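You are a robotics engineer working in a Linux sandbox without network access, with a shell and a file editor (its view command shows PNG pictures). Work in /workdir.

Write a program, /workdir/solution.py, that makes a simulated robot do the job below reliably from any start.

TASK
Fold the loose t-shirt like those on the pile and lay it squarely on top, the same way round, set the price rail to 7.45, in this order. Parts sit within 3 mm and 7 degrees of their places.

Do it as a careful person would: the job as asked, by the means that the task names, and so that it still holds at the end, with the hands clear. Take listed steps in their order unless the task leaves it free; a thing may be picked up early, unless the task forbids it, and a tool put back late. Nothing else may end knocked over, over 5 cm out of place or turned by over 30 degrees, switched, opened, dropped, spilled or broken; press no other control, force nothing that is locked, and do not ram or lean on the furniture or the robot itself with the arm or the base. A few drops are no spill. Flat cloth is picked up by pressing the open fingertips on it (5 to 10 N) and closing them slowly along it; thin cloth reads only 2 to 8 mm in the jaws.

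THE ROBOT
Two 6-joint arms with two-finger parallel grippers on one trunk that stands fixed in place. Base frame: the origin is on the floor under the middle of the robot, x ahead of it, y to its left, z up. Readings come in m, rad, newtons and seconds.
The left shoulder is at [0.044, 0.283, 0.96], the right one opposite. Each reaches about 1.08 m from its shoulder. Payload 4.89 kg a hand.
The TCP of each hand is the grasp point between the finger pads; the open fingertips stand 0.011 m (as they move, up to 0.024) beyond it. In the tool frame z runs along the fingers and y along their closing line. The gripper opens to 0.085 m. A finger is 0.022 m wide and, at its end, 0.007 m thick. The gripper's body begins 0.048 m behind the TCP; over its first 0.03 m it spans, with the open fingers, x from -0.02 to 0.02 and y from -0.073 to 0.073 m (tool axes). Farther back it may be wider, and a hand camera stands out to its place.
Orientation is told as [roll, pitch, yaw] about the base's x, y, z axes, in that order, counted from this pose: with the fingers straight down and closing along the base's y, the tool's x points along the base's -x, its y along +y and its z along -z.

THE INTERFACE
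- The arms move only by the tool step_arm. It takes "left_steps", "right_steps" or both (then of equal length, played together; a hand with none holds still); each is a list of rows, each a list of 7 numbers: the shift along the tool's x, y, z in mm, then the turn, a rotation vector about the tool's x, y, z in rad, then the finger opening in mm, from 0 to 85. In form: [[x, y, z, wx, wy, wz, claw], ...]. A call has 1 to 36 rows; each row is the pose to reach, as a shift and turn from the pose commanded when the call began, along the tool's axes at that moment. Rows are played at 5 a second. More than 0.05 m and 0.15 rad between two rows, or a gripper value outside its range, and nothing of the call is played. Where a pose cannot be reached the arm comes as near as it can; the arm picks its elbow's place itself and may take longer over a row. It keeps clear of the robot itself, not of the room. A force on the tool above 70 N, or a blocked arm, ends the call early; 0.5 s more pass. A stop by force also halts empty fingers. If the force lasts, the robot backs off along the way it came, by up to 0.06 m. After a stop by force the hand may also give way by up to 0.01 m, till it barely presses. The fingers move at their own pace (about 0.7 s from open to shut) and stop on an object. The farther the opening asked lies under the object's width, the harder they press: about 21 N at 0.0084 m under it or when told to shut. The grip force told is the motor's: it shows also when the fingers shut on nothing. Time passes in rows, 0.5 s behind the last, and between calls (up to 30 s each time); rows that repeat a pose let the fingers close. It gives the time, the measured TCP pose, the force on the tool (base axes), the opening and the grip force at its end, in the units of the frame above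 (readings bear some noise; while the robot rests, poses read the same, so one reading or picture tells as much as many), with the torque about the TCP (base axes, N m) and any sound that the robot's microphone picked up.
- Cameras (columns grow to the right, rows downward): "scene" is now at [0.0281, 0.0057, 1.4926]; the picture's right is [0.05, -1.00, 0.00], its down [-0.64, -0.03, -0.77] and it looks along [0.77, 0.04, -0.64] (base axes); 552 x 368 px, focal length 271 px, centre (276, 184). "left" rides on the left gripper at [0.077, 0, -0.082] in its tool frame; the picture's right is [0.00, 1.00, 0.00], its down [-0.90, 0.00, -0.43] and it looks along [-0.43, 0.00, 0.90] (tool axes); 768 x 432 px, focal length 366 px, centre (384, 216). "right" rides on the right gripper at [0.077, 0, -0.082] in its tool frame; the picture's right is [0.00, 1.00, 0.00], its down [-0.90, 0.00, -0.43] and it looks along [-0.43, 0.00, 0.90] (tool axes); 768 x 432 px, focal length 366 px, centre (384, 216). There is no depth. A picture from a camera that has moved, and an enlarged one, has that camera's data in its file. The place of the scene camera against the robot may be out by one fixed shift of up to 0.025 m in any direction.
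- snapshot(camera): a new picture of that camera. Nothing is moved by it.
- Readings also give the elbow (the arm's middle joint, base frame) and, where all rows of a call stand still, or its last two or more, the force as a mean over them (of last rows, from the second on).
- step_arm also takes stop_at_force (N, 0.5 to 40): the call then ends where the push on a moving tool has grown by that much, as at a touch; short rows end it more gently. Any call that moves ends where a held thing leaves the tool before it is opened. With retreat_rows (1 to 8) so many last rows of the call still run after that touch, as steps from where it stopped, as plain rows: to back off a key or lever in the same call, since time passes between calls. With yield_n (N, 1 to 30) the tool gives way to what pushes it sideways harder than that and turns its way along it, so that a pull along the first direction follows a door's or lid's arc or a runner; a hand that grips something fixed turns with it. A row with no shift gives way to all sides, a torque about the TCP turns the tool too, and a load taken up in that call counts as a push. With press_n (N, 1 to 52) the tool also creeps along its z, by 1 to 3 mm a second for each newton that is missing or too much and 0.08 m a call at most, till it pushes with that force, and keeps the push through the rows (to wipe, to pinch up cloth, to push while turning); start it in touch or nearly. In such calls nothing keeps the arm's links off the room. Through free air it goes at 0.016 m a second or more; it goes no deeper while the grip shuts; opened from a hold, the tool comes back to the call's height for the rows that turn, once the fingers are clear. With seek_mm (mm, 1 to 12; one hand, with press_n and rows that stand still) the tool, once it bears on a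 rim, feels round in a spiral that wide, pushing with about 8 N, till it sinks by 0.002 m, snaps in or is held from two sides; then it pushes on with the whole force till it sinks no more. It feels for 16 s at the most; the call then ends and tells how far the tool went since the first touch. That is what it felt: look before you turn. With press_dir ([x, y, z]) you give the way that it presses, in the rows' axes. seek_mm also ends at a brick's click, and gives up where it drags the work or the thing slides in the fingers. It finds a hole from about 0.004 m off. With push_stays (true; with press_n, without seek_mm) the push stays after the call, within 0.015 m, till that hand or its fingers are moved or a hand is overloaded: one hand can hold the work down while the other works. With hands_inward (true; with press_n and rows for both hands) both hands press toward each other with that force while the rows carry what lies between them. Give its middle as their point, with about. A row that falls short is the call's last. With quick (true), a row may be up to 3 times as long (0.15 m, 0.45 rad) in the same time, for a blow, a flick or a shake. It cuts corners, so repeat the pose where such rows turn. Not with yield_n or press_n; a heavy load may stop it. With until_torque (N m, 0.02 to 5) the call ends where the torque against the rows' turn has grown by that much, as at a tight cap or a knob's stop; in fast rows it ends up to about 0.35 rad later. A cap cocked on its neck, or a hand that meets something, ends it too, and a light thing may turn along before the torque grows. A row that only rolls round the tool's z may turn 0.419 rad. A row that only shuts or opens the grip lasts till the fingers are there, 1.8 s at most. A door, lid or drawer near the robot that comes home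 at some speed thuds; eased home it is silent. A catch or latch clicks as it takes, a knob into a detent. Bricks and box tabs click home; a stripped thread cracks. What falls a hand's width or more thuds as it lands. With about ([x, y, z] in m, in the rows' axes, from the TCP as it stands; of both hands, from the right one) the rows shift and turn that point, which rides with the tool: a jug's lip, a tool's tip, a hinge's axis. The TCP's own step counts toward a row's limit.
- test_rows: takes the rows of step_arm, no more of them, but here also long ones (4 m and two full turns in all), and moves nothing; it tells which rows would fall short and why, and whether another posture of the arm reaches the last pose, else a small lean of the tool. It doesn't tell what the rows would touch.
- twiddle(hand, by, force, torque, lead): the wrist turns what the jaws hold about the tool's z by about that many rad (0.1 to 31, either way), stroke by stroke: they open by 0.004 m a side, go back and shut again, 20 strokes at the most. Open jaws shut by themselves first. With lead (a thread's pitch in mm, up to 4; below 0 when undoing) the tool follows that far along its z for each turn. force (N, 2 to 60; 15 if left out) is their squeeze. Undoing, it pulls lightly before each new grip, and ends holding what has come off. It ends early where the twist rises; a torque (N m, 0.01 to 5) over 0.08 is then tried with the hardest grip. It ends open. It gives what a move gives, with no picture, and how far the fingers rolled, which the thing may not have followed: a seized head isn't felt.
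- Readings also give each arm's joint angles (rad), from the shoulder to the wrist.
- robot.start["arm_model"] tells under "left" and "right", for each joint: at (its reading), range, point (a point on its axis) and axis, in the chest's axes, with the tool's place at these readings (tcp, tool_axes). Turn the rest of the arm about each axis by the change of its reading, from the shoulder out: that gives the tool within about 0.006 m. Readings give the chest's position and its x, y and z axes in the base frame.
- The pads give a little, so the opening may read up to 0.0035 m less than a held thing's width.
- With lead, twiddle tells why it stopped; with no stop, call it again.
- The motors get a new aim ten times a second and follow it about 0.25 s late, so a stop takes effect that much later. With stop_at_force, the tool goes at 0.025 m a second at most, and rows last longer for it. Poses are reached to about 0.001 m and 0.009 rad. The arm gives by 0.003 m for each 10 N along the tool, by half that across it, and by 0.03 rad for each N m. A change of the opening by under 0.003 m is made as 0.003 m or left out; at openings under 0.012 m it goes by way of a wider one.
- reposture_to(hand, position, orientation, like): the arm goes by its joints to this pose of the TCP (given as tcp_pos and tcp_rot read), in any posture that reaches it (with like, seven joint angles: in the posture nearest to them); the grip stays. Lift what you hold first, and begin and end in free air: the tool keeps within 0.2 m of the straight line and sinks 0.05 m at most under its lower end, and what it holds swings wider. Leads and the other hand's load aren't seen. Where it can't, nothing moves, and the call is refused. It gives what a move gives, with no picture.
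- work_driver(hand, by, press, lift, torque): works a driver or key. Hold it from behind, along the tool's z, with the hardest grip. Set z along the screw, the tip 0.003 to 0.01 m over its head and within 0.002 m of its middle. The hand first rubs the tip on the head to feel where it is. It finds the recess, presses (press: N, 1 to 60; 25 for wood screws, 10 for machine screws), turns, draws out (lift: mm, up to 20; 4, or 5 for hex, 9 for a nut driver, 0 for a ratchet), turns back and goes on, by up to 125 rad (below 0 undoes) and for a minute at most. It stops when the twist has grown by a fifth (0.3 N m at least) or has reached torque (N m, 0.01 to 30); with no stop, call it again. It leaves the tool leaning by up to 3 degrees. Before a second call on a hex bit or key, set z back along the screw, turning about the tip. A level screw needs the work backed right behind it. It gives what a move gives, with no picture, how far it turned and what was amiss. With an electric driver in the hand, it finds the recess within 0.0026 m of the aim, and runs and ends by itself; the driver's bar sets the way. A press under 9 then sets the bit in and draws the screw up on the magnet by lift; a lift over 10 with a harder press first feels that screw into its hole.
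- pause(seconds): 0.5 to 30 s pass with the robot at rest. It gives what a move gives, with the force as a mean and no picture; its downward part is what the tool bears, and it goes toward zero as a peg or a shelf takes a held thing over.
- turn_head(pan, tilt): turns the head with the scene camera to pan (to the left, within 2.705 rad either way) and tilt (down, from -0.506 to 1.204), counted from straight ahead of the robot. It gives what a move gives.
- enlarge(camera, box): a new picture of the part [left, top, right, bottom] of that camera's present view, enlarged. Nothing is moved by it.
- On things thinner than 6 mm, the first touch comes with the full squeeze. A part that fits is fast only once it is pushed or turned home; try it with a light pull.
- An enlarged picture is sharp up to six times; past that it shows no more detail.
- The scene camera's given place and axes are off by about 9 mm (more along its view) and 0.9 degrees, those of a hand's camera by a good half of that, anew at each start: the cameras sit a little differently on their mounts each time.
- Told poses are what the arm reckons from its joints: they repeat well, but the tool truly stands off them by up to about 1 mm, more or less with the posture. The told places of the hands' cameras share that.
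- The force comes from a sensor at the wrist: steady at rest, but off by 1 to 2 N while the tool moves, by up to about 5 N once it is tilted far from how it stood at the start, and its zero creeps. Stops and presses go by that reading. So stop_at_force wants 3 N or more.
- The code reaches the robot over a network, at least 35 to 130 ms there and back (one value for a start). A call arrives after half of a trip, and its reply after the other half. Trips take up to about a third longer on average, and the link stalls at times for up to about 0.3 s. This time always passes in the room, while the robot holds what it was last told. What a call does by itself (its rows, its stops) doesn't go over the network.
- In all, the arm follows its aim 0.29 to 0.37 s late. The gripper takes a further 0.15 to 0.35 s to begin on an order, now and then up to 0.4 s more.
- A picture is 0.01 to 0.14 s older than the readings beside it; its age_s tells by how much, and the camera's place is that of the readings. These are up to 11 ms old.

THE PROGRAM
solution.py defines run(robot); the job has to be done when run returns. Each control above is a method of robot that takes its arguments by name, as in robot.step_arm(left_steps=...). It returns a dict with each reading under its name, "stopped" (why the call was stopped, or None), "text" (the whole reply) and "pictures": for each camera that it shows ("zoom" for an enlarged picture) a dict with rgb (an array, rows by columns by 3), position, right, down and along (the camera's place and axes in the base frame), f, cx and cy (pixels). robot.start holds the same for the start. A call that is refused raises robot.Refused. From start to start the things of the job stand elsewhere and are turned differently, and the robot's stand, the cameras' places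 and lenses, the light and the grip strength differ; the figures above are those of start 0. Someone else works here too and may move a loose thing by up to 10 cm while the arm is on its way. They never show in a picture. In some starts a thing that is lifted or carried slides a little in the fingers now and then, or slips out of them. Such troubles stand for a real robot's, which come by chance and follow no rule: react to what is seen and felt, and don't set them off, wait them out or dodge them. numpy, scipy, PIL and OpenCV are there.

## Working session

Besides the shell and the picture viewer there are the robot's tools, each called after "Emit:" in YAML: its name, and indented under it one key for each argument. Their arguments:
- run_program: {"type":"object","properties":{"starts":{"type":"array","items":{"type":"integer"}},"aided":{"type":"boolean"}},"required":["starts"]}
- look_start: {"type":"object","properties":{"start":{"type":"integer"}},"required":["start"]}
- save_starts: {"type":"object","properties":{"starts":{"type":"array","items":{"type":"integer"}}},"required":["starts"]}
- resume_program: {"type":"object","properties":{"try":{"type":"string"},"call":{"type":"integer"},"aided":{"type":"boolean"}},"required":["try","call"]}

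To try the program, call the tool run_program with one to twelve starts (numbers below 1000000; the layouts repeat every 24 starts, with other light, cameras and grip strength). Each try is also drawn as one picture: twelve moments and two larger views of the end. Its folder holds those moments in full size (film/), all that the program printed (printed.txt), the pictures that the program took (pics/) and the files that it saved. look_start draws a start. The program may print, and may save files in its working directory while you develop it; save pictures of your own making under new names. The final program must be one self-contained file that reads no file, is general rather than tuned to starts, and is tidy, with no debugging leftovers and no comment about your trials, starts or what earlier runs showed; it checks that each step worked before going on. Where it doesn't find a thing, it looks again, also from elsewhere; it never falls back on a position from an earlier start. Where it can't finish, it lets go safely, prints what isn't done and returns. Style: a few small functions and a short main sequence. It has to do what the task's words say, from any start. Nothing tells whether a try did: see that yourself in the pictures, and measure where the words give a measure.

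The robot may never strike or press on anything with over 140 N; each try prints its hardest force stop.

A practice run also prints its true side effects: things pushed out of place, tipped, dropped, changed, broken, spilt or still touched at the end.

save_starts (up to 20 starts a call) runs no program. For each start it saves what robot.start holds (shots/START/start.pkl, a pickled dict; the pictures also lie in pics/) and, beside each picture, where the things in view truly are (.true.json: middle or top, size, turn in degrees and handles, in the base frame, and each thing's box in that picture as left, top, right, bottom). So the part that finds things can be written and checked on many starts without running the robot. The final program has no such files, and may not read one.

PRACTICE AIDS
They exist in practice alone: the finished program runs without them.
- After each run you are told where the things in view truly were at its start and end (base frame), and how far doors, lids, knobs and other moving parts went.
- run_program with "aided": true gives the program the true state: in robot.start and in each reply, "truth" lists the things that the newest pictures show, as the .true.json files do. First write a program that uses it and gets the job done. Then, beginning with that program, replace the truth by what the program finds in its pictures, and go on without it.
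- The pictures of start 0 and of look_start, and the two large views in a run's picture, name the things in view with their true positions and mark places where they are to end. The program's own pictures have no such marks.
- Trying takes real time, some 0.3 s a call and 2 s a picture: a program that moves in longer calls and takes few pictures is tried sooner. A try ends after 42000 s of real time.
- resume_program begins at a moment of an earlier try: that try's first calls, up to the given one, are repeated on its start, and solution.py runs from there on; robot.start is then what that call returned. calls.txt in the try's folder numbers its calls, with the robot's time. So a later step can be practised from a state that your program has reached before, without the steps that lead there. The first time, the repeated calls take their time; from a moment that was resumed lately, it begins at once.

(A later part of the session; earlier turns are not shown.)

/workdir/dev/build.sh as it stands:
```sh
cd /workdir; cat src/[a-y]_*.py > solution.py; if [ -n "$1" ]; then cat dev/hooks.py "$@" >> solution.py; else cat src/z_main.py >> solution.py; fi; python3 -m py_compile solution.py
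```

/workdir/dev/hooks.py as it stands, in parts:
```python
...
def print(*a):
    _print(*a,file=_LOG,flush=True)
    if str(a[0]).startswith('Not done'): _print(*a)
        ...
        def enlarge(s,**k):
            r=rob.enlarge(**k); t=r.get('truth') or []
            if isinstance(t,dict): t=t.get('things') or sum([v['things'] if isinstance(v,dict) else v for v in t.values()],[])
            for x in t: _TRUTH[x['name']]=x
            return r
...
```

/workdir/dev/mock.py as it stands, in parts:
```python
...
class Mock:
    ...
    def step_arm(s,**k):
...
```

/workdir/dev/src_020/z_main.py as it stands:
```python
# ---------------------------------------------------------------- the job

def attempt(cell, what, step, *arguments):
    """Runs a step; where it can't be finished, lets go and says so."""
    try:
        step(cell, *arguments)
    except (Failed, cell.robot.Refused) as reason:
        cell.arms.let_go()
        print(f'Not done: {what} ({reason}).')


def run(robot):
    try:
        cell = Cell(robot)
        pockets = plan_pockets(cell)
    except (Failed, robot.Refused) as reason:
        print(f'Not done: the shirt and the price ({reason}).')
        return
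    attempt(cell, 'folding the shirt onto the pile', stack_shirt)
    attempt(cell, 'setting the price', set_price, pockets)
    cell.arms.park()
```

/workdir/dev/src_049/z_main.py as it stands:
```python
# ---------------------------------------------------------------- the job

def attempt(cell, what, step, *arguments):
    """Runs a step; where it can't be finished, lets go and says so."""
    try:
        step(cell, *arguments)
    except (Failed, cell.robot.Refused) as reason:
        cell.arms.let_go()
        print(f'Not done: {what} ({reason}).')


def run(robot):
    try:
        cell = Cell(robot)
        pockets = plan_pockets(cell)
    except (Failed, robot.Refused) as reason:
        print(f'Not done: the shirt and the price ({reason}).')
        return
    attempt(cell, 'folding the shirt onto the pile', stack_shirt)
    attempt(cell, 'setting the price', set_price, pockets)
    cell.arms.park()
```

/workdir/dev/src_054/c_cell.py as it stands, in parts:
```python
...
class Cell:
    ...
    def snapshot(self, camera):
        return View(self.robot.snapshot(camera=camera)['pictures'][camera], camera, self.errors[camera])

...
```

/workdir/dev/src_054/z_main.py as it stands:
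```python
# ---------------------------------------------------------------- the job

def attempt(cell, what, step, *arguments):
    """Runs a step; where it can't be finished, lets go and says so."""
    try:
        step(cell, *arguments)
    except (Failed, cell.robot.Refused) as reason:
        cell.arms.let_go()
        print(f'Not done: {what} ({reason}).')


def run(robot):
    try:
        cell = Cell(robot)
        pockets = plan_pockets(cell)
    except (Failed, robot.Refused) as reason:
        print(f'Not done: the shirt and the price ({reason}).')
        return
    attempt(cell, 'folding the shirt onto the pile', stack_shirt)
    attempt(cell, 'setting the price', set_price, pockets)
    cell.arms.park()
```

```bash
cd /workdir && bash dev/build.sh && cp solution.py dev/final_055.py && md5sum solution.py && grep -c "_LOG\|hooks" solution.py; grep -n "print(" solution.py
```

```text
523a1a62873e5e06bbb3be641c79470e  solution.py
0
1123:        print(f'Not done: {what} ({reason}).')
1131:        print(f'Not done: the shirt and the price ({reason}).')
```

Emit:
run_program:
  starts: [2034,2035,2036,2039,2040,2043,2022,2025,2028,2033]

```text
start 2034: the program ran to its end; ended at 577 s after 301 calls; force stops 0; side effects: none; picture: runs/055_start2034/film.png
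truly, at the start (base frame, m): yellow t-shirt middle [0.877, 0.276, 0.742], its own corners (two of the hem, then the upper outer ends) [[0.632, 0.13, 0.742], [0.661, 0.462, 0.742], [1.013, 0.518, 0.743], [0.97, 0.015, 0.743]], the middle of its top edge [1.079, 0.259, 0.742], 100% lying open; price rail middle [0.688, -0.239, 0.753], turned -82.0 degrees; green pound tile middle [0.615, -0.188, 0.766], turned 96.0 degrees; red seven tile middle [0.658, 0.014, 0.766], turned 24.0 degrees; black point tile middle [0.62, -0.302, 0.766], turned -112.0 degrees; blue four tile middle [0.731, -0.015, 0.766], turned -138.0 degrees; purple five tile middle [0.768, -0.471, 0.766], turned 59.0 degrees
truly, at the end (base frame, m): yellow t-shirt middle [0.951, -0.28, 0.795], its own corners (two of the hem, then the upper outer ends) [[1.059, -0.278, 0.788], [1.019, -0.336, 0.791], [1.014, -0.3, 0.788], [0.984, -0.288, 0.807]], the middle of its top edge [1.054, -0.331, 0.783], 29% lying open; price rail middle [0.687, -0.235, 0.753], turned -82.0 degrees; green pound tile middle [0.676, -0.159, 0.779], turned 98.0 degrees; red seven tile middle [0.682, -0.197, 0.779], turned 98.0 degrees; black point tile middle [0.688, -0.234, 0.779], turned -82.0 degrees; blue four tile middle [0.693, -0.272, 0.779], turned -82.0 degrees; purple five tile middle [0.698, -0.31, 0.779], turned 98.0 degrees; blue seed tube middle [0.736, -0.85, 0.769], turned -90.0 degrees; soil tamper middle [0.803, -0.85, 0.775], turned -90.0 degrees

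start 2035: the program ran to its end; ended at 632 s after 315 calls; force stops 0; side effects: none; picture: runs/055_start2035/film.png
truly, at the start (base frame, m): yellow t-shirt middle [0.963, 0.315, 0.742], its own corners (two of the hem, then the upper outer ends) [[0.711, 0.182, 0.742], [0.757, 0.512, 0.742], [1.111, 0.549, 0.743], [1.042, 0.049, 0.743]], the middle of its top edge [1.164, 0.287, 0.742], 100% lying open; price rail middle [0.762, -0.226, 0.753], turned -96.0 degrees; green pound tile middle [0.681, -0.163, 0.766], turned -146.0 degrees; red seven tile middle [0.732, 0.049, 0.766], turned -17.0 degrees; black point tile middle [0.721, -0.017, 0.766], turned -178.0 degrees; blue four tile middle [0.826, -0.391, 0.766], turned -132.0 degrees; purple five tile middle [0.782, -0.015, 0.766], turned 28.0 degrees; folded yellow t-shirt middle [0.986, -0.199, 0.771], turned -113.0 degrees
truly, at the end (base frame, m): yellow t-shirt middle [0.996, -0.185, 0.795], its own corners (two of the hem, then the upper outer ends) [[1.104, -0.168, 0.787], [1.058, -0.259, 0.787], [1.051, -0.191, 0.788], [1.035, -0.232, 0.802]], the middle of its top edge [1.099, -0.239, 0.783], 28% lying open; price rail middle [0.762, -0.22, 0.753], turned -96.0 degrees; green pound tile middle [0.77, -0.144, 0.779], turned -96.0 degrees; red seven tile middle [0.767, -0.182, 0.779], turned 84.0 degrees; black point tile middle [0.762, -0.22, 0.779], turned -96.0 degrees; blue four tile middle [0.759, -0.258, 0.779], turned -95.0 degrees; purple five tile middle [0.755, -0.296, 0.779], turned 84.0 degrees; blue seed tube middle [0.786, -0.8, 0.769], turned -90.0 degrees; dust blower middle [0.786, -0.866, 0.782], turned -90.0 degrees; soil tamper middle [0.853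, -0.8, 0.775], turned -90.0 degrees

start 2036: the program ran to its end; ended at 511 s after 276 calls; force stops 0; side effects: none; picture: runs/055_start2036/film.png
truly, at the start (base frame, m): yellow t-shirt middle [0.871, 0.23, 0.742], its own corners (two of the hem, then the upper outer ends) [[0.637, 0.067, 0.742], [0.643, 0.4, 0.742], [0.99, 0.48, 0.743], [0.982, -0.024, 0.743]], the middle of its top edge [1.074, 0.226, 0.742], 100% lying open; price rail middle [0.652, -0.187, 0.753], turned -92.0 degrees; green pound tile middle [0.654, -0.446, 0.766], turned -9.0 degrees; red seven tile middle [0.654, -0.01, 0.766], turned 15.0 degrees; black point tile middle [0.747, -0.292, 0.766], turned -110.0 degrees; blue four tile middle [0.752, -0.365, 0.766], turned 170.0 degrees; purple five tile middle [0.678, -0.057, 0.766], turned -18.0 degrees
truly, at the end (base frame, m): yellow t-shirt middle [0.943, -0.24, 0.796], its own corners (two of the hem, then the upper outer ends) [[1.05, -0.252, 0.788], [1.005, -0.315, 0.792], [0.993, -0.27, 0.791], [0.984, -0.282, 0.804]], the middle of its top edge [1.038, -0.298, 0.783], 28% lying open; price rail middle [0.653, -0.186, 0.753], turned -92.0 degrees; green pound tile middle [0.656, -0.109, 0.779], turned 87.0 degrees; red seven tile middle [0.655, -0.147, 0.779], turned 88.0 degrees; black point tile middle [0.653, -0.185, 0.779], turned -93.0 degrees; blue four tile middle [0.651, -0.224, 0.779], turned -92.0 degrees; purple five tile middle [0.65, -0.262, 0.779], turned 88.0 degrees; blue seed tube middle [0.736, -0.85, 0.769], turned -90.0 degrees; soil tamper middle [0.803, -0.85, 0.775], turned -90.0 degrees

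start 2039: the program ran to its end; ended at 485 s after 247 calls; force stops 0; side effects: none; picture: runs/055_start2039/film.png
truly, at the start (base frame, m): yellow t-shirt middle [0.867, 0.261, 0.742], its own corners (two of the hem, then the upper outer ends) [[0.657, 0.068, 0.742], [0.617, 0.399, 0.742], [0.951, 0.526, 0.743], [1.011, 0.025, 0.743]], the middle of its top edge [1.069, 0.286, 0.742], 100% lying open; price rail middle [0.717, -0.274, 0.753], turned -87.0 degrees; green pound tile middle [0.692, -0.133, 0.766], turned 173.0 degrees; red seven tile middle [0.634, -0.241, 0.766], turned 55.0 degrees; black point tile middle [0.733, -0.415, 0.766], turned -149.0 degrees; blue four tile middle [0.772, -0.266, 0.766], turned 85.0 degrees; purple five tile middle [0.645, -0.388, 0.766], turned -98.0 degrees
truly, at the end (base frame, m): yellow t-shirt middle [0.975, -0.152, 0.796], its own corners (two of the hem, then the upper outer ends) [[1.072, -0.103, 0.786], [1.062, -0.177, 0.791], [1.018, -0.139, 0.787], [1.019, -0.175, 0.804]], the middle of its top edge [1.088, -0.154, 0.783], 28% lying open; price rail middle [0.716, -0.27, 0.753], turned -88.0 degrees; green pound tile middle [0.713, -0.194, 0.779], turned -88.0 degrees; red seven tile middle [0.714, -0.232, 0.779], turned 92.0 degrees; black point tile middle [0.715, -0.269, 0.779], turned -88.0 degrees; blue four tile middle [0.717, -0.308, 0.779], turned 92.0 degrees; purple five tile middle [0.718, -0.345, 0.779], turned -88.0 degrees; blue seed tube middle [0.736, -0.85, 0.769], turned -90.0 degrees; soil tamper middle [0.803, -0.85, 0.775], turned -90.0 degrees

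start 2040: the program ran to its end; ended at 471 s after 251 calls; force stops 0; side effects: none; picture: runs/055_start2040/film.png
truly, at the start (base frame, m): yellow t-shirt middle [0.864, 0.236, 0.742], its own corners (two of the hem, then the upper outer ends) [[0.639, 0.061, 0.742], [0.627, 0.394, 0.742], [0.97, 0.492, 0.743], [0.988, -0.012, 0.743]], the middle of its top edge [1.067, 0.243, 0.742], 100% lying open; price rail middle [0.727, -0.258, 0.753], turned -89.0 degrees; green pound tile middle [0.725, -0.429, 0.766], turned 48.0 degrees; red seven tile middle [0.65, -0.094, 0.766], turned -138.0 degrees; black point tile middle [0.646, -0.343, 0.766], turned -120.0 degrees; blue four tile middle [0.689, 0.025, 0.766], turned 173.0 degrees; purple five tile middle [0.644, -0.275, 0.766], turned 133.0 degrees; folded yellow t-shirt middle [0.948, -0.196, 0.771], turned -59.0 degrees; folded yellow t-shirt middle [0.944, -0.198, 0.75], turned -61.0 degrees
truly, at the end (base frame, m): yellow t-shirt middle [0.948, -0.207, 0.796], its own corners (two of the hem, then the upper outer ends) [[0.989, -0.108, 0.79], [1.03, -0.197, 0.79], [0.984, -0.196, 0.789], [1.013, -0.197, 0.8]], the middle of its top edge [1.059, -0.165, 0.783], 30% lying open; price rail middle [0.728, -0.262, 0.753], turned -90.0 degrees; green pound tile middle [0.727, -0.185, 0.779], turned 90.0 degrees; red seven tile middle [0.728, -0.224, 0.779], turned -90.0 degrees; black point tile middle [0.728, -0.262, 0.779], turned -90.0 degrees; blue four tile middle [0.729, -0.3, 0.779], turned -90.0 degrees; purple five tile middle [0.729, -0.338, 0.779], turned -90.0 degrees; blue seed tube middle [0.736, -0.85, 0.769], turned -90.0 degrees; soil tamper middle [0.803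, -0.85, 0.775], turned -90.0 degrees

start 2043: the program ran to its end; ended at 713 s after 364 calls; force stops 0; side effects: none; picture: runs/055_start2043/film.png
truly, at the start (base frame, m): yellow t-shirt middle [0.959, 0.345, 0.742], its own corners (two of the hem, then the upper outer ends) [[0.709, 0.207, 0.742], [0.749, 0.538, 0.742], [1.104, 0.582, 0.743], [1.043, 0.081, 0.743]], the middle of its top edge [1.161, 0.32, 0.742], 100% lying open; price rail middle [0.77, -0.16, 0.753], turned -90.0 degrees; green pound tile middle [0.691, -0.195, 0.766], turned 0.0 degrees; red seven tile middle [0.714, -0.028, 0.766], turned -56.0 degrees; black point tile middle [0.698, -0.274, 0.766], turned -115.0 degrees; blue four tile middle [0.707, -0.133, 0.766], turned -127.0 degrees; purple five tile middle [0.811, 0.099, 0.766], turned -137.0 degrees
truly, at the end (base frame, m): yellow t-shirt middle [1.004, -0.093, 0.797], its own corners (two of the hem, then the upper outer ends) [[1.117, -0.03, 0.783], [1.053, -0.108, 0.783], [1.055, -0.122, 0.794], [1.061, -0.12, 0.804]], the middle of its top edge [1.113, -0.117, 0.782], 27% lying open; price rail middle [0.77, -0.157, 0.753], turned -90.0 degrees; green pound tile middle [0.77, -0.081, 0.779], turned 90.0 degrees; red seven tile middle [0.77, -0.119, 0.779], turned -90.0 degrees; black point tile middle [0.77, -0.157, 0.779], turned -90.0 degrees; blue four tile middle [0.771, -0.195, 0.779], turned -90.0 degrees; purple five tile middle [0.771, -0.233, 0.779], turned 90.0 degrees; blue seed tube middle [0.786, -0.75, 0.769], turned -90.0 degrees; dust blower middle [0.786, -0.816, 0.782], turned -90.0 degrees; soil tamper middle [0.853, -0.75, 0.775], turned -90.0 degrees; purple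 seed tube middle [0.719, -0.882, 0.769], turned -90.0 degrees; yellow seed tube middle [0.853, -0.816, 0.769], turned -90.0 degrees; red seed tube middle [0.786, -0.882, 0.769], turned -90.0 degrees

start 2022: the program ran to its end; ended at 604 s after 313 calls; force stops 0; side effects: none; picture: runs/055_start2022/film.png
truly, at the start (base frame, m): yellow t-shirt middle [0.875, 0.258, 0.742], its own corners (two of the hem, then the upper outer ends) [[0.638, 0.099, 0.742], [0.649, 0.431, 0.742], [0.998, 0.506, 0.743], [0.982, 0.002, 0.743]], the middle of its top edge [1.078, 0.251, 0.742], 100% lying open; price rail middle [0.72, -0.26, 0.753], turned -90.0 degrees; green pound tile middle [0.798, -0.356, 0.766], turned 6.0 degrees; red seven tile middle [0.659, -0.167, 0.766], turned -165.0 degrees; black point tile middle [0.837, -0.005, 0.766], turned 168.0 degrees; blue four tile middle [0.633, -0.011, 0.766], turned -42.0 degrees; purple five tile middle [0.77, -0.104, 0.766], turned -11.0 degrees; folded yellow t-shirt middle [0.968, -0.291, 0.771], turned -89.0 degrees; folded yellow t-shirt middle [0.966, -0.288, 0.75], turned -92.0 degrees
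truly, at the end (base frame, m): yellow t-shirt middle [0.94, -0.267, 0.795], its own corners (two of the hem, then the upper outer ends) [[1.024, -0.201, 0.784], [1.01, -0.309, 0.786], [0.995, -0.287, 0.798], [0.966, -0.285, 0.809]], the middle of its top edge [1.06, -0.279, 0.783], 31% lying open; price rail middle [0.719, -0.256, 0.753], turned -90.0 degrees; green pound tile middle [0.718, -0.18, 0.779], turned 90.0 degrees; red seven tile middle [0.718, -0.218, 0.779], turned -90.0 degrees; black point tile middle [0.718, -0.256, 0.779], turned -89.0 degrees; blue four tile middle [0.719, -0.294, 0.779], turned 90.0 degrees; purple five tile middle [0.72, -0.332, 0.779], turned 90.0 degrees; blue seed tube middle [0.736, -0.85, 0.769], turned -90.0 degrees; soil tamper middle [0.803, -0.85, 0.775], turned -90.0 degrees
Not done: folding the shirt onto the pile (the shirt does not lie squarely on the pile).

start 2025: the program ran to its end; ended at 640 s after 340 calls; force stops 0; side effects: none; picture: runs/055_start2025/film.png
truly, at the start (base frame, m): yellow t-shirt middle [0.861, 0.34, 0.742], its own corners (two of the hem, then the upper outer ends) [[0.622, 0.185, 0.742], [0.638, 0.518, 0.742], [0.988, 0.587, 0.743], [0.964, 0.083, 0.743]], the middle of its top edge [1.064, 0.331, 0.742], 100% lying open; price rail middle [0.709, -0.293, 0.753], turned -87.0 degrees; green pound tile middle [0.621, -0.218, 0.766], turned -2.0 degrees; red seven tile middle [0.724, -0.06, 0.766], turned -131.0 degrees; black point tile middle [0.775, -0.014, 0.766], turned 119.0 degrees; blue four tile middle [0.682, -0.004, 0.766], turned -85.0 degrees; purple five tile middle [0.645, -0.313, 0.766], turned 48.0 degrees
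truly, at the end (base frame, m): yellow t-shirt middle [0.941, -0.127, 0.796], its own corners (two of the hem, then the upper outer ends) [[1.034, -0.082, 0.786], [1.016, -0.163, 0.794], [0.999, -0.133, 0.796], [0.983, -0.114, 0.798]], the middle of its top edge [1.058, -0.128, 0.783], 29% lying open; price rail middle [0.695, -0.004, 0.753], turned -71.0 degrees; green pound tile middle [0.67, 0.068, 0.779], turned 109.0 degrees; red seven tile middle [0.683, 0.032, 0.779], turned -71.0 degrees; black point tile middle [0.694, -0.004, 0.779], turned 109.0 degrees; blue four tile middle [0.707, -0.04, 0.779], turned -71.0 degrees; purple five tile middle [0.719, -0.076, 0.779], turned 109.0 degrees; blue seed tube middle [0.736, -0.75, 0.769], turned -90.0 degrees; soil tamper middle [0.803, -0.75, 0.775], turned -90.0 degrees; dust blower middle [0.736, -0.816, 0.782], turned -90.0 degrees; purple seed tube middle [0.669, -0.882, 0.769], turned -90.0 degrees; yellow seed tube middle [0.803, -0.816, 0.769], turned -90.0 degrees; red seed tube middle [0.736, -0.882, 0.769], turned -90.0 degrees; leaf brush middle [0.803, -0.882, 0.781], turned -90.0 degrees

start 2028: the program ran to its end; ended at 522 s after 280 calls; force stops 0; side effects: none; picture: runs/055_start2028/film.png
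truly, at the start (base frame, m): yellow t-shirt middle [0.843, 0.176, 0.742], its own corners (two of the hem, then the upper outer ends) [[0.618, 0.002, 0.742], [0.606, 0.334, 0.742], [0.949, 0.432, 0.743], [0.967, -0.072, 0.743]], the middle of its top edge [1.046, 0.183, 0.742], 100% lying open; price rail middle [0.72, -0.26, 0.753], turned -90.0 degrees; green pound tile middle [0.633, -0.181, 0.766], turned 94.0 degrees; red seven tile middle [0.772, -0.465, 0.766], turned 119.0 degrees; black point tile middle [0.817, -0.024, 0.766], turned 176.0 degrees; blue four tile middle [0.716, -0.391, 0.766], turned 142.0 degrees; purple five tile middle [0.779, -0.3, 0.766], turned -172.0 degrees
truly, at the end (base frame, m): yellow t-shirt middle [0.984, -0.249, 0.795], its own corners (two of the hem, then the upper outer ends) [[1.057, -0.185, 0.788], [1.051, -0.244, 0.801], [1.024, -0.215, 0.795], [1.024, -0.268, 0.796]], the middle of its top edge [1.092, -0.194, 0.783], 28% lying open; price rail middle [0.718, -0.257, 0.753], turned -90.0 degrees; green pound tile middle [0.718, -0.182, 0.779], turned 90.0 degrees; red seven tile middle [0.718, -0.22, 0.779], turned -90.0 degrees; black point tile middle [0.718, -0.257, 0.779], turned -90.0 degrees; blue four tile middle [0.719, -0.296, 0.779], turned -90.0 degrees; purple five tile middle [0.719, -0.333, 0.779], turned -90.0 degrees; blue seed tube middle [0.736, -0.85, 0.769], turned -90.0 degrees; soil tamper middle [0.803, -0.85, 0.775], turned -90.0 degrees

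start 2033: the program ran to its end; ended at 622 s after 333 calls; force stops 0; side effects: none; picture: runs/055_start2033/film.png
truly, at the start (base frame, m): yellow t-shirt middle [0.869, 0.252, 0.742], its own corners (two of the hem, then the upper outer ends) [[0.616, 0.121, 0.742], [0.664, 0.45, 0.742], [1.019, 0.485, 0.743], [0.946, -0.014, 0.743]], the middle of its top edge [1.07, 0.223, 0.742], 100% lying open; price rail middle [0.717, -0.225, 0.753], turned -93.0 degrees; green pound tile middle [0.708, -0.505, 0.766], turned 179.0 degrees; red seven tile middle [0.749, -0.053, 0.766], turned 44.0 degrees; black point tile middle [0.639, -0.332, 0.766], turned 4.0 degrees; blue four tile middle [0.806, -0.326, 0.766], turned -120.0 degrees; purple five tile middle [0.779, -0.257, 0.766], turned -75.0 degrees
truly, at the end (base frame, m): yellow t-shirt middle [1.023, -0.232, 0.796], its own corners (two of the hem, then the upper outer ends) [[1.104, -0.161, 0.79], [1.093, -0.238, 0.795], [1.08, -0.236, 0.799], [1.072, -0.244, 0.81]], the middle of its top edge [1.138, -0.231, 0.783], 29% lying open; price rail middle [0.717, -0.225, 0.753], turned -93.0 degrees; green pound tile middle [0.721, -0.149, 0.779], turned -93.0 degrees; red seven tile middle [0.719, -0.188, 0.779], turned 87.0 degrees; black point tile middle [0.717, -0.226, 0.779], turned 87.0 degrees; blue four tile middle [0.716, -0.263, 0.779], turned -93.0 degrees; purple five tile middle [0.714, -0.302, 0.779], turned 87.0 degrees; blue seed tube middle [0.736, -0.85, 0.769], turned -90.0 degrees; soil tamper middle [0.803, -0.85, 0.775], turned -90.0 degrees
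```

```bash
cd /workdir && cat dev/fin.py && python3 dev/fin.py runs/055_start*
```

```text
# fin.py dirs: the last close views of pile and rail of each try
import sys,glob,json,numpy as np
from PIL import Image,ImageDraw
ds=sys.argv[1:]; W,H=330,220; n=5
m=Image.new('RGB',(W*n,2*H*((len(ds)+n-1)//n)))
for i,d in enumerate(ds):
    fs=sorted(glob.glob(d+'/pics/*zoom.json'),key=lambda f:int(f.split('/')[-1].split('_')[0]))
    F=[json.load(open(f)) for f in fs]; key='f' if 'f' in F[0] else [k for k in F[0] if 'focal' in k][0]
    top=max(x[key] for x in F); close=[f for f,x in zip(fs,F) if x[key]>0.95*top]
    for r,f in enumerate((close[0],close[-1])):
        im=Image.open(f[:-4]+'png').resize((W,H),Image.LANCZOS); ImageDraw.Draw(im).text((3,3),d[-4:],fill='white')
        m.paste(im,(W*(i%n),H*(2*(i//n)+r)))
m.save('pics/m.png')
```

View /workdir/pics/m.png

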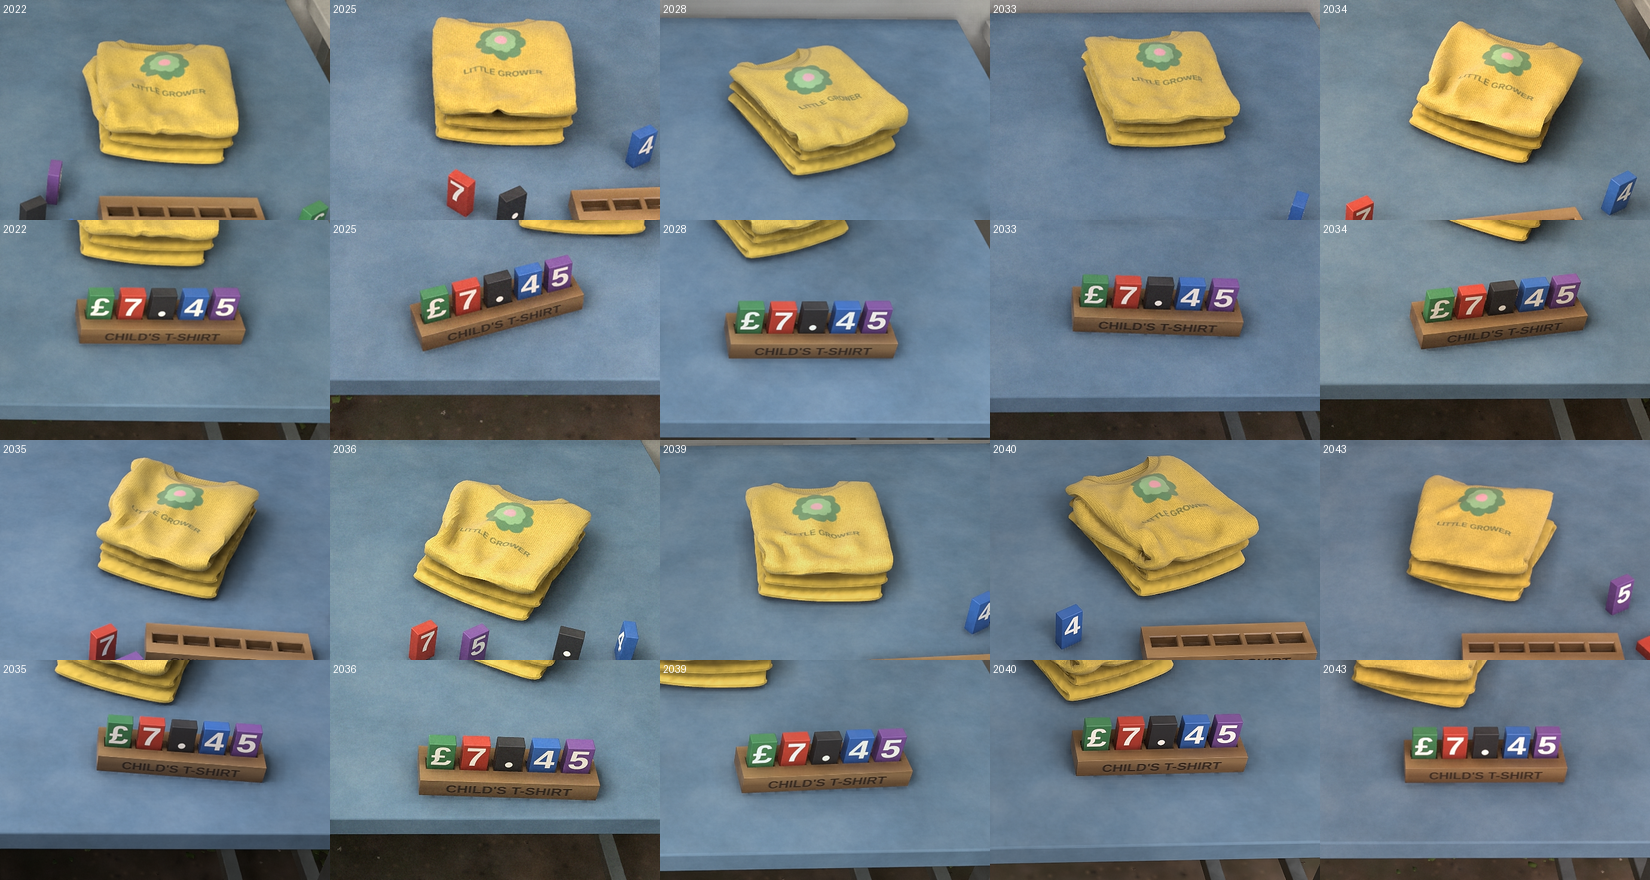

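View /workdir/runs/055_start2025/film.png

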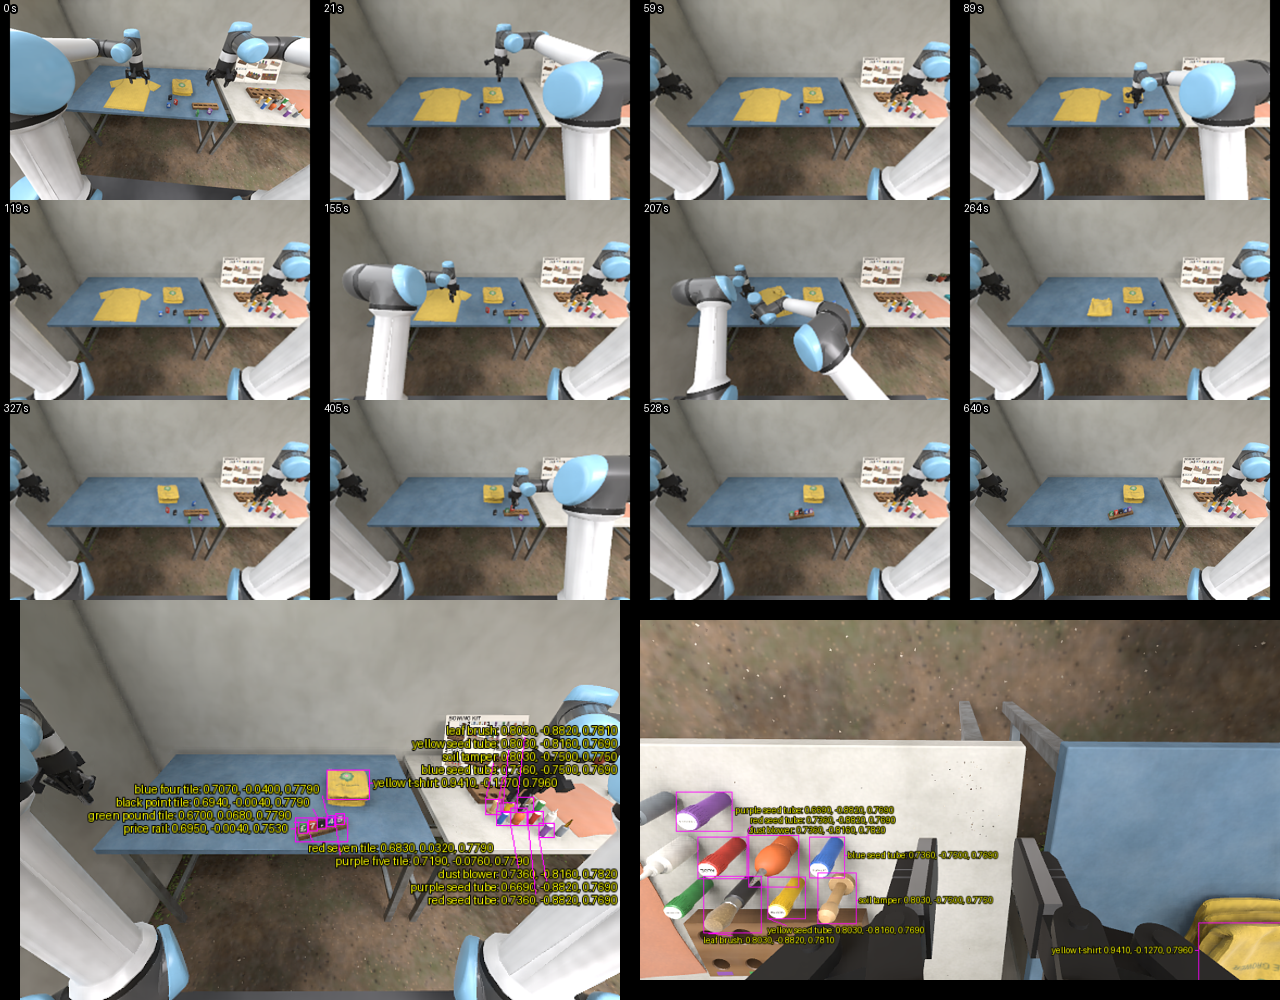

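```bash
cd /workdir && d=runs/055_start2025; awk 'NR>=235' $d/calls.txt | cut -c1-170 | head -120; ls $d/pics | grep png | tail -60 | tr '\n' ' '
```

```text
235 454.9 s enlarge
236 455.1 s enlarge
237 458.5 s step_arm
238 458.6 s snapshot
239 460.9 s step_arm
240 460.9 s snapshot
241 462.4 s step_arm
242 464.5 s step_arm
243 466.8 s step_arm
244 467.9 s step_arm
245 472.9 s step_arm
246 474.0 s step_arm
247 474.1 s snapshot
248 475.8 s step_arm
249 475.9 s snapshot
250 479.1 s step_arm
251 480.4 s step_arm
252 483.5 s step_arm
253 485.2 s step_arm
254 486.3 s step_arm
255 489.7 s step_arm
256 489.8 s enlarge
257 490.0 s enlarge
258 490.1 s enlarge
259 493.7 s step_arm
260 493.8 s snapshot
261 498.5 s step_arm
262 498.6 s snapshot
263 500.0 s step_arm
264 502.1 s step_arm
265 504.4 s step_arm
266 505.5 s step_arm
267 510.8 s step_arm
268 511.9 s step_arm
269 512.0 s snapshot
270 513.6 s step_arm
271 513.7 s snapshot
272 517.0 s step_arm
273 518.2 s step_arm
274 520.5 s step_arm
275 522.2 s step_arm
276 523.9 s step_arm
277 525.0 s step_arm
278 528.3 s step_arm
279 528.4 s enlarge
280 528.5 s enlarge
281 528.8 s enlarge
282 529.0 s enlarge
283 529.1 s enlarge
284 532.7 s step_arm
285 532.7 s snapshot
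286 539.0 s step_arm
287 539.0 s snapshot
288 542.9 s step_arm
289 543.0 s snapshot
290 546.1 s step_arm
291 546.1 s snapshot
292 550.4 s step_arm
293 550.5 s enlarge
294 553.9 s step_arm
295 553.9 s snapshot
296 559.7 s step_arm
297 559.7 s snapshot
298 563.3 s step_arm
299 563.4 s snapshot
300 566.1 s step_arm
301 566.3 s snapshot
302 568.8 s step_arm
303 568.8 s snapshot
304 572.9 s step_arm
305 575.5 s step_arm
306 578.0 s step_arm
307 579.1 s step_arm
308 582.8 s step_arm
309 584.3 s step_arm
310 589.5 s step_arm
311 591.2 s step_arm
312 592.5 s step_arm
313 596.1 s step_arm
314 596.1 s enlarge
315 596.3 s enlarge
316 596.6 s enlarge
317 596.7 s enlarge
318 596.9 s enlarge
319 601.3 s step_arm
320 601.3 s snapshot
321 607.5 s step_arm
322 607.6 s snapshot
323 611.5 s step_arm
324 611.6 s snapshot
325 613.0 s step_arm
326 615.1 s step_arm
327 617.4 s step_arm
328 618.5 s step_arm
329 622.5 s step_arm
330 623.6 s step_arm
331 623.7 s snapshot
332 626.9 s step_arm
333 628.2 s step_arm
334 630.6 s step_arm
335 632.3 s step_arm
336 634.0 s step_arm
337 636.0 s step_arm
338 639.5 s step_arm
339 639.6 s enlarge
340 639.7 s enlarge
199_zoom.png 200_zoom.png 201_zoom.png 202_zoom.png 203_zoom.png 206_right.png 208_right.png 215_right.png 225_zoom.png 226_zoom.png 227_zoom.png 230_right.png 232_right.png 239_right.png 247_zoom.png 248_zoom.png 249_zoom.png 251_right.png 253_right.png 261_right.png 273_zoom.png 274_zoom.png 275_zoom.png 277_right.png 279_right.png 287_right.png 289_right.png 296_zoom.png 297_zoom.png 298_zoom.png 300_right.png 302_right.png 310_right.png 312_right.png 321_zoom.png 322_zoom.png 323_zoom.png 324_zoom.png 325_zoom.png 327_right.png 329_right.png 331_right.png 333_right.png 335_zoom.png 337_right.png 340_right.png 342_right.png 344_right.png 346_right.png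 358_zoom.png 359_zoom.png 360_zoom.png 361_zoom.png 362_zoom.png 364_right.png 366_right.png 368_right.png 376_right.png 384_zoom.png 385_zoom.png 
```

```bash
cd /workdir && cat > dev/mt.py <<'E'
# mt.py dir n1 n2 ...: montage of a try's pictures
import sys,glob
from PIL import Image,ImageDraw
d=sys.argv[1]; fs=[glob.glob('%s/pics/%03d_*.png'%(d,int(n)))[0] for n in sys.argv[2:]]
W,H,n=480,290,4; m=Image.new('RGB',(W*min(n,len(fs)),H*((len(fs)+n-1)//n)))
for i,f in enumerate(fs):
    im=Image.open(f).resize((W,H),Image.LANCZOS); ImageDraw.Draw(im).text((3,3),f.split('/')[-1],fill='white'); m.paste(im,(W*(i%n),H*(i//n)))
m.save('/workdir/pics/m.png')
E
python3 dev/mt.py runs/055_start2025 203 215 225 239 247 261 273 287 289 296 310 312 321 344 358 385; awk 'NR>=183 && NR<=236' runs/055_start2025/calls.txt | tr '\n' ';'
```

```text
183 364.9 s step_arm;184 367.2 s step_arm;185 368.9 s step_arm;186 373.9 s step_arm;187 375.6 s step_arm;188 376.7 s step_arm;189 379.8 s step_arm;190 379.9 s enlarge;191 380.0 s enlarge;192 380.1 s enlarge;193 383.6 s step_arm;194 383.7 s snapshot;195 388.4 s step_arm;196 388.5 s snapshot;197 389.9 s step_arm;198 391.8 s step_arm;199 394.1 s step_arm;200 395.2 s step_arm;201 399.3 s step_arm;202 400.4 s step_arm;203 400.4 s snapshot;204 403.7 s step_arm;205 405.0 s step_arm;206 408.2 s step_arm;207 409.9 s step_arm;208 411.0 s step_arm;209 414.1 s step_arm;210 414.1 s enlarge;211 414.3 s enlarge;212 414.4 s enlarge;213 417.9 s step_arm;214 418.0 s snapshot;215 420.4 s step_arm;216 420.5 s snapshot;217 421.9 s step_arm;218 423.8 s step_arm;219 425.9 s step_arm;220 427.0 s step_arm;221 430.3 s step_arm;222 431.4 s step_arm;223 431.4 s snapshot;224 434.7 s step_arm;225 436.0 s step_arm;226 437.4 s step_arm;227 438.4 s step_arm;228 443.2 s step_arm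;229 444.9 s step_arm;230 447.2 s step_arm;231 449.6 s step_arm;232 450.8 s step_arm;233 454.7 s step_arm;234 454.8 s enlarge;235 454.9 s enlarge;236 455.1 s enlarge;
```

View /workdir/pics/m.png

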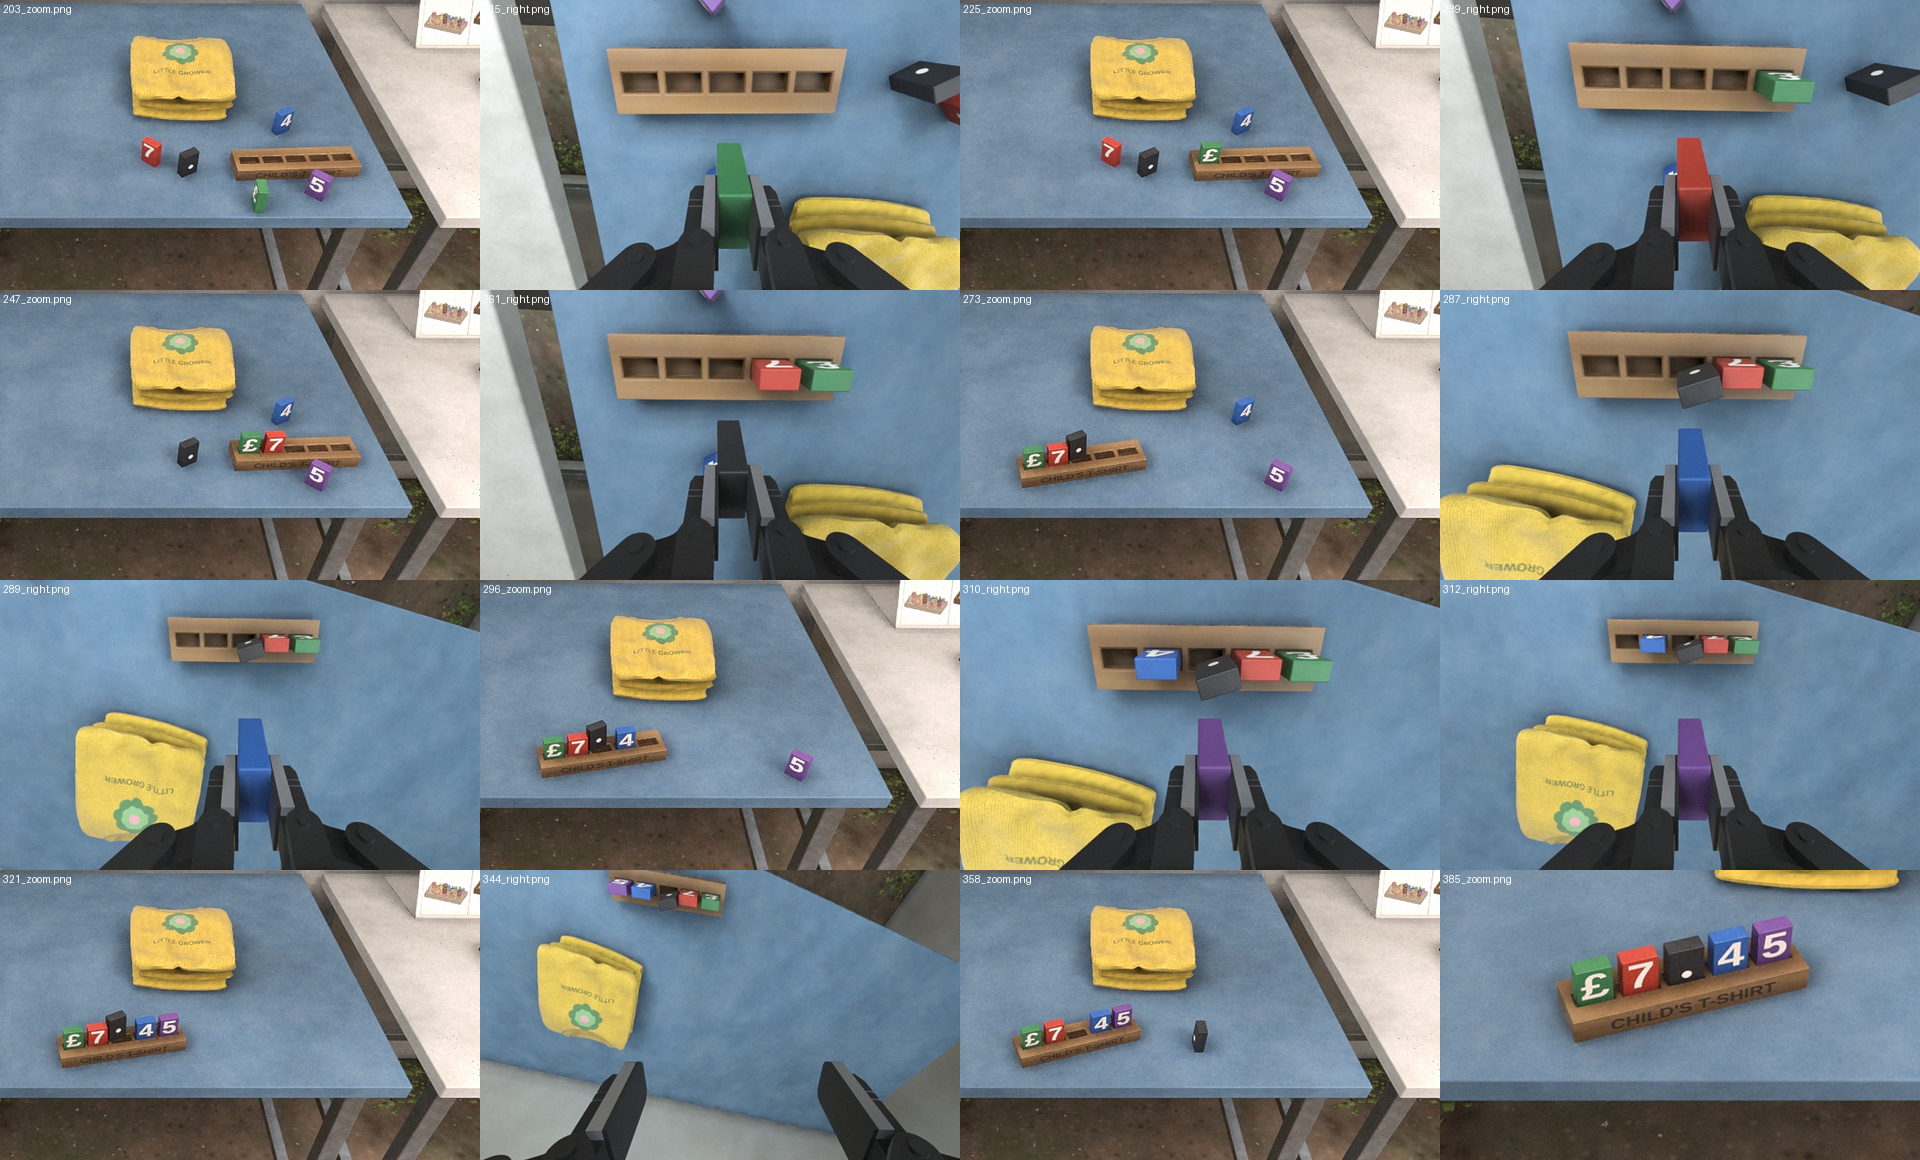

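```bash
cd /workdir && cat > solution.py <<'E'
import numpy as np
np.set_printoptions(precision=4,suppress=True)
def run(robot):
    r=robot.start
    print({k:r[k] for k in r if k.startswith('right') and 'joint' not in k}, r.get('stopped'))
    robot.snapshot(camera='right')
    robot.enlarge(camera='scene',box=[340,130,460,210])
    for i in range(3):
        r=robot.step_arm(right_steps=[[0,0,-15,0,0,0,6]]*2)
        print(r['right_tcp_pos'],r['right_contact_force'],r['right_wrist_torque'],r['right_width'],r['stopped'])
        robot.snapshot(camera='right')
        robot.enlarge(camera='scene',box=[340,130,460,210])
E
```

```text
(no output)
```

Emit:
resume_program:
  try: "055_start2025"
  call: 226

```text
start 2025: the program ran to its end; ended at 441 s after 11 calls; force stops 0; side effects: price point is still touched; picture: runs/056_start2025/film.png
truly, at the start (base frame, m): yellow t-shirt middle [0.861, 0.34, 0.742], its own corners (two of the hem, then the upper outer ends) [[0.622, 0.185, 0.742], [0.638, 0.518, 0.742], [0.988, 0.587, 0.743], [0.964, 0.083, 0.743]], the middle of its top edge [1.064, 0.331, 0.742], 100% lying open; price rail middle [0.709, -0.293, 0.753], turned -87.0 degrees; green pound tile middle [0.621, -0.218, 0.766], turned -2.0 degrees; red seven tile middle [0.724, -0.06, 0.766], turned -131.0 degrees; black point tile middle [0.775, -0.014, 0.766], turned 119.0 degrees; blue four tile middle [0.682, -0.004, 0.766], turned -85.0 degrees; purple five tile middle [0.645, -0.313, 0.766], turned 48.0 degrees
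truly, at the end (base frame, m): yellow t-shirt middle [0.941, -0.127, 0.796], its own corners (two of the hem, then the upper outer ends) [[1.034, -0.082, 0.786], [1.016, -0.163, 0.794], [0.999, -0.133, 0.796], [0.983, -0.114, 0.798]], the middle of its top edge [1.058, -0.128, 0.783], 29% lying open; price rail middle [0.708, -0.291, 0.753], turned -87.0 degrees; green pound tile middle [0.704, -0.215, 0.779], turned 92.0 degrees; red seven tile middle [0.706, -0.254, 0.779], turned -87.0 degrees; black point tile middle [0.707, -0.29, 0.833], turned 93.0 degrees; blue four tile middle [0.807, -0.293, 0.766], turned 120.0 degrees; purple five tile middle [0.645, -0.313, 0.766], turned 48.0 degrees; folded yellow t-shirt middle [0.951, -0.127, 0.771], turned -90.0 degrees; folded yellow t-shirt middle [0.949, -0.125, 0.75], turned -93.0 degrees
{'right_tcp_pos': [0.7079, -0.2915, 0.8325], 'right_tcp_rot': [0.002, -0.003, 1.618], 'right_contact_force': [-0.4, 0.0, -0.4], 'right_wrist_torque': [-0.02, -0.04, 0.0], 'right_width': 0.0147, 'right_finger_force': 14.2, 'right_elbow': [0.2959, -0.415, 1.313]} stopped in row 5 (right hand): the force on the tool changed by as much as was asked; the commanded pose now lies on the row's line, as far along as the tool got
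[0.7078, -0.2916, 0.8471] [-0.3, 0.4, -1.0] [-0.04, -0.02, -0.01] 0.0147 None
[0.7078, -0.2915, 0.8621] [-0.1, 0.5, -0.9] [-0.06, 0.0, 0.0] 0.0147 None
[0.708, -0.2915, 0.8776] [-0.2, 0.2, 0.0] [-0.02, -0.01, 0.0] 0.0147 None
```

```bash
cd /workdir && cat > solution.py <<'E'
import numpy as np
def run(robot):
    r=robot.start
    print({k:r[k] for k in r if k.startswith('right') and 'joint' not in k}, r.get('stopped'))
    robot.snapshot(camera='right')
    robot.enlarge(camera='scene',box=[250,110,460,250])
E
python3 dev/mt.py runs/056_start2025 $(ls runs/056_start2025/pics | grep png | cut -d_ -f1 | sort -u | tail -8)
```

```text
(no output)
```

Emit:
resume_program:
  try: "055_start2025"
  call: 227

```text
start 2025: the program ran to its end; ended at 439 s after 2 calls; force stops 0; side effects: price point is still touched; picture: runs/057_start2025/film.png
truly, at the start (base frame, m): yellow t-shirt middle [0.861, 0.34, 0.742], its own corners (two of the hem, then the upper outer ends) [[0.622, 0.185, 0.742], [0.638, 0.518, 0.742], [0.988, 0.587, 0.743], [0.964, 0.083, 0.743]], the middle of its top edge [1.064, 0.331, 0.742], 100% lying open; price rail middle [0.709, -0.293, 0.753], turned -87.0 degrees; green pound tile middle [0.621, -0.218, 0.766], turned -2.0 degrees; red seven tile middle [0.724, -0.06, 0.766], turned -131.0 degrees; black point tile middle [0.775, -0.014, 0.766], turned 119.0 degrees; blue four tile middle [0.682, -0.004, 0.766], turned -85.0 degrees; purple five tile middle [0.645, -0.313, 0.766], turned 48.0 degrees
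truly, at the end (base frame, m): yellow t-shirt middle [0.941, -0.127, 0.796], its own corners (two of the hem, then the upper outer ends) [[1.034, -0.082, 0.786], [1.016, -0.163, 0.794], [0.999, -0.133, 0.796], [0.983, -0.114, 0.798]], the middle of its top edge [1.058, -0.128, 0.783], 29% lying open; price rail middle [0.708, -0.291, 0.753], turned -87.0 degrees; green pound tile middle [0.704, -0.215, 0.779], turned 92.0 degrees; red seven tile middle [0.706, -0.254, 0.779], turned -87.0 degrees; black point tile middle [0.707, -0.29, 0.829], turned 93.0 degrees; blue four tile middle [0.807, -0.293, 0.766], turned 120.0 degrees; purple five tile middle [0.645, -0.313, 0.766], turned 48.0 degrees; folded yellow t-shirt middle [0.951, -0.127, 0.771], turned -90.0 degrees; folded yellow t-shirt middle [0.949, -0.125, 0.75], turned -93.0 degrees
{'right_tcp_pos': [0.7077, -0.2916, 0.8738], 'right_tcp_rot': [0.004, -0.003, 1.618], 'right_contact_force': [0.0, 0.7, -0.3], 'right_wrist_torque': [-0.09, 0.01, -0.01], 'right_width': 0.0147, 'right_finger_force': 14.2, 'right_elbow': [0.2759, -0.415, 1.326]} None
```

Emit:
resume_program:
  try: "055_start2025"
  call: 228

```text
start 2025: the program ran to its end; ended at 443 s after 2 calls; force stops 0; side effects: price point is still touched; picture: runs/058_start2025/film.png
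truly, at the start (base frame, m): yellow t-shirt middle [0.861, 0.34, 0.742], its own corners (two of the hem, then the upper outer ends) [[0.622, 0.185, 0.742], [0.638, 0.518, 0.742], [0.988, 0.587, 0.743], [0.964, 0.083, 0.743]], the middle of its top edge [1.064, 0.331, 0.742], 100% lying open; price rail middle [0.709, -0.293, 0.753], turned -87.0 degrees; green pound tile middle [0.621, -0.218, 0.766], turned -2.0 degrees; red seven tile middle [0.724, -0.06, 0.766], turned -131.0 degrees; black point tile middle [0.775, -0.014, 0.766], turned 119.0 degrees; blue four tile middle [0.682, -0.004, 0.766], turned -85.0 degrees; purple five tile middle [0.645, -0.313, 0.766], turned 48.0 degrees
truly, at the end (base frame, m): yellow t-shirt middle [0.941, -0.127, 0.796], its own corners (two of the hem, then the upper outer ends) [[1.034, -0.082, 0.786], [1.016, -0.163, 0.794], [0.999, -0.133, 0.796], [0.983, -0.114, 0.798]], the middle of its top edge [1.058, -0.128, 0.783], 29% lying open; price rail middle [0.686, -0.015, 0.753], turned -78.0 degrees; green pound tile middle [0.67, 0.059, 0.779], turned 102.0 degrees; red seven tile middle [0.677, 0.025, 0.781], turned -78.0 degrees; black point tile middle [0.686, 0.001, 0.829], turned 120.0 degrees; blue four tile middle [0.807, -0.293, 0.766], turned 120.0 degrees; purple five tile middle [0.645, -0.313, 0.766], turned 48.0 degrees; folded yellow t-shirt middle [0.951, -0.127, 0.771], turned -90.0 degrees; folded yellow t-shirt middle [0.949, -0.125, 0.75], turned -93.0 degrees
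{'right_tcp_pos': [0.6874, -0.0005, 0.8736], 'right_tcp_rot': [0.002, 0.004, 2.089], 'right_contact_force': [-0.3, -1.0, 0.3], 'right_wrist_torque': [-0.11, -0.07, 0.01], 'right_width': 0.0147, 'right_finger_force': 14.2, 'right_elbow': [0.3179, -0.299, 1.275]} None
```

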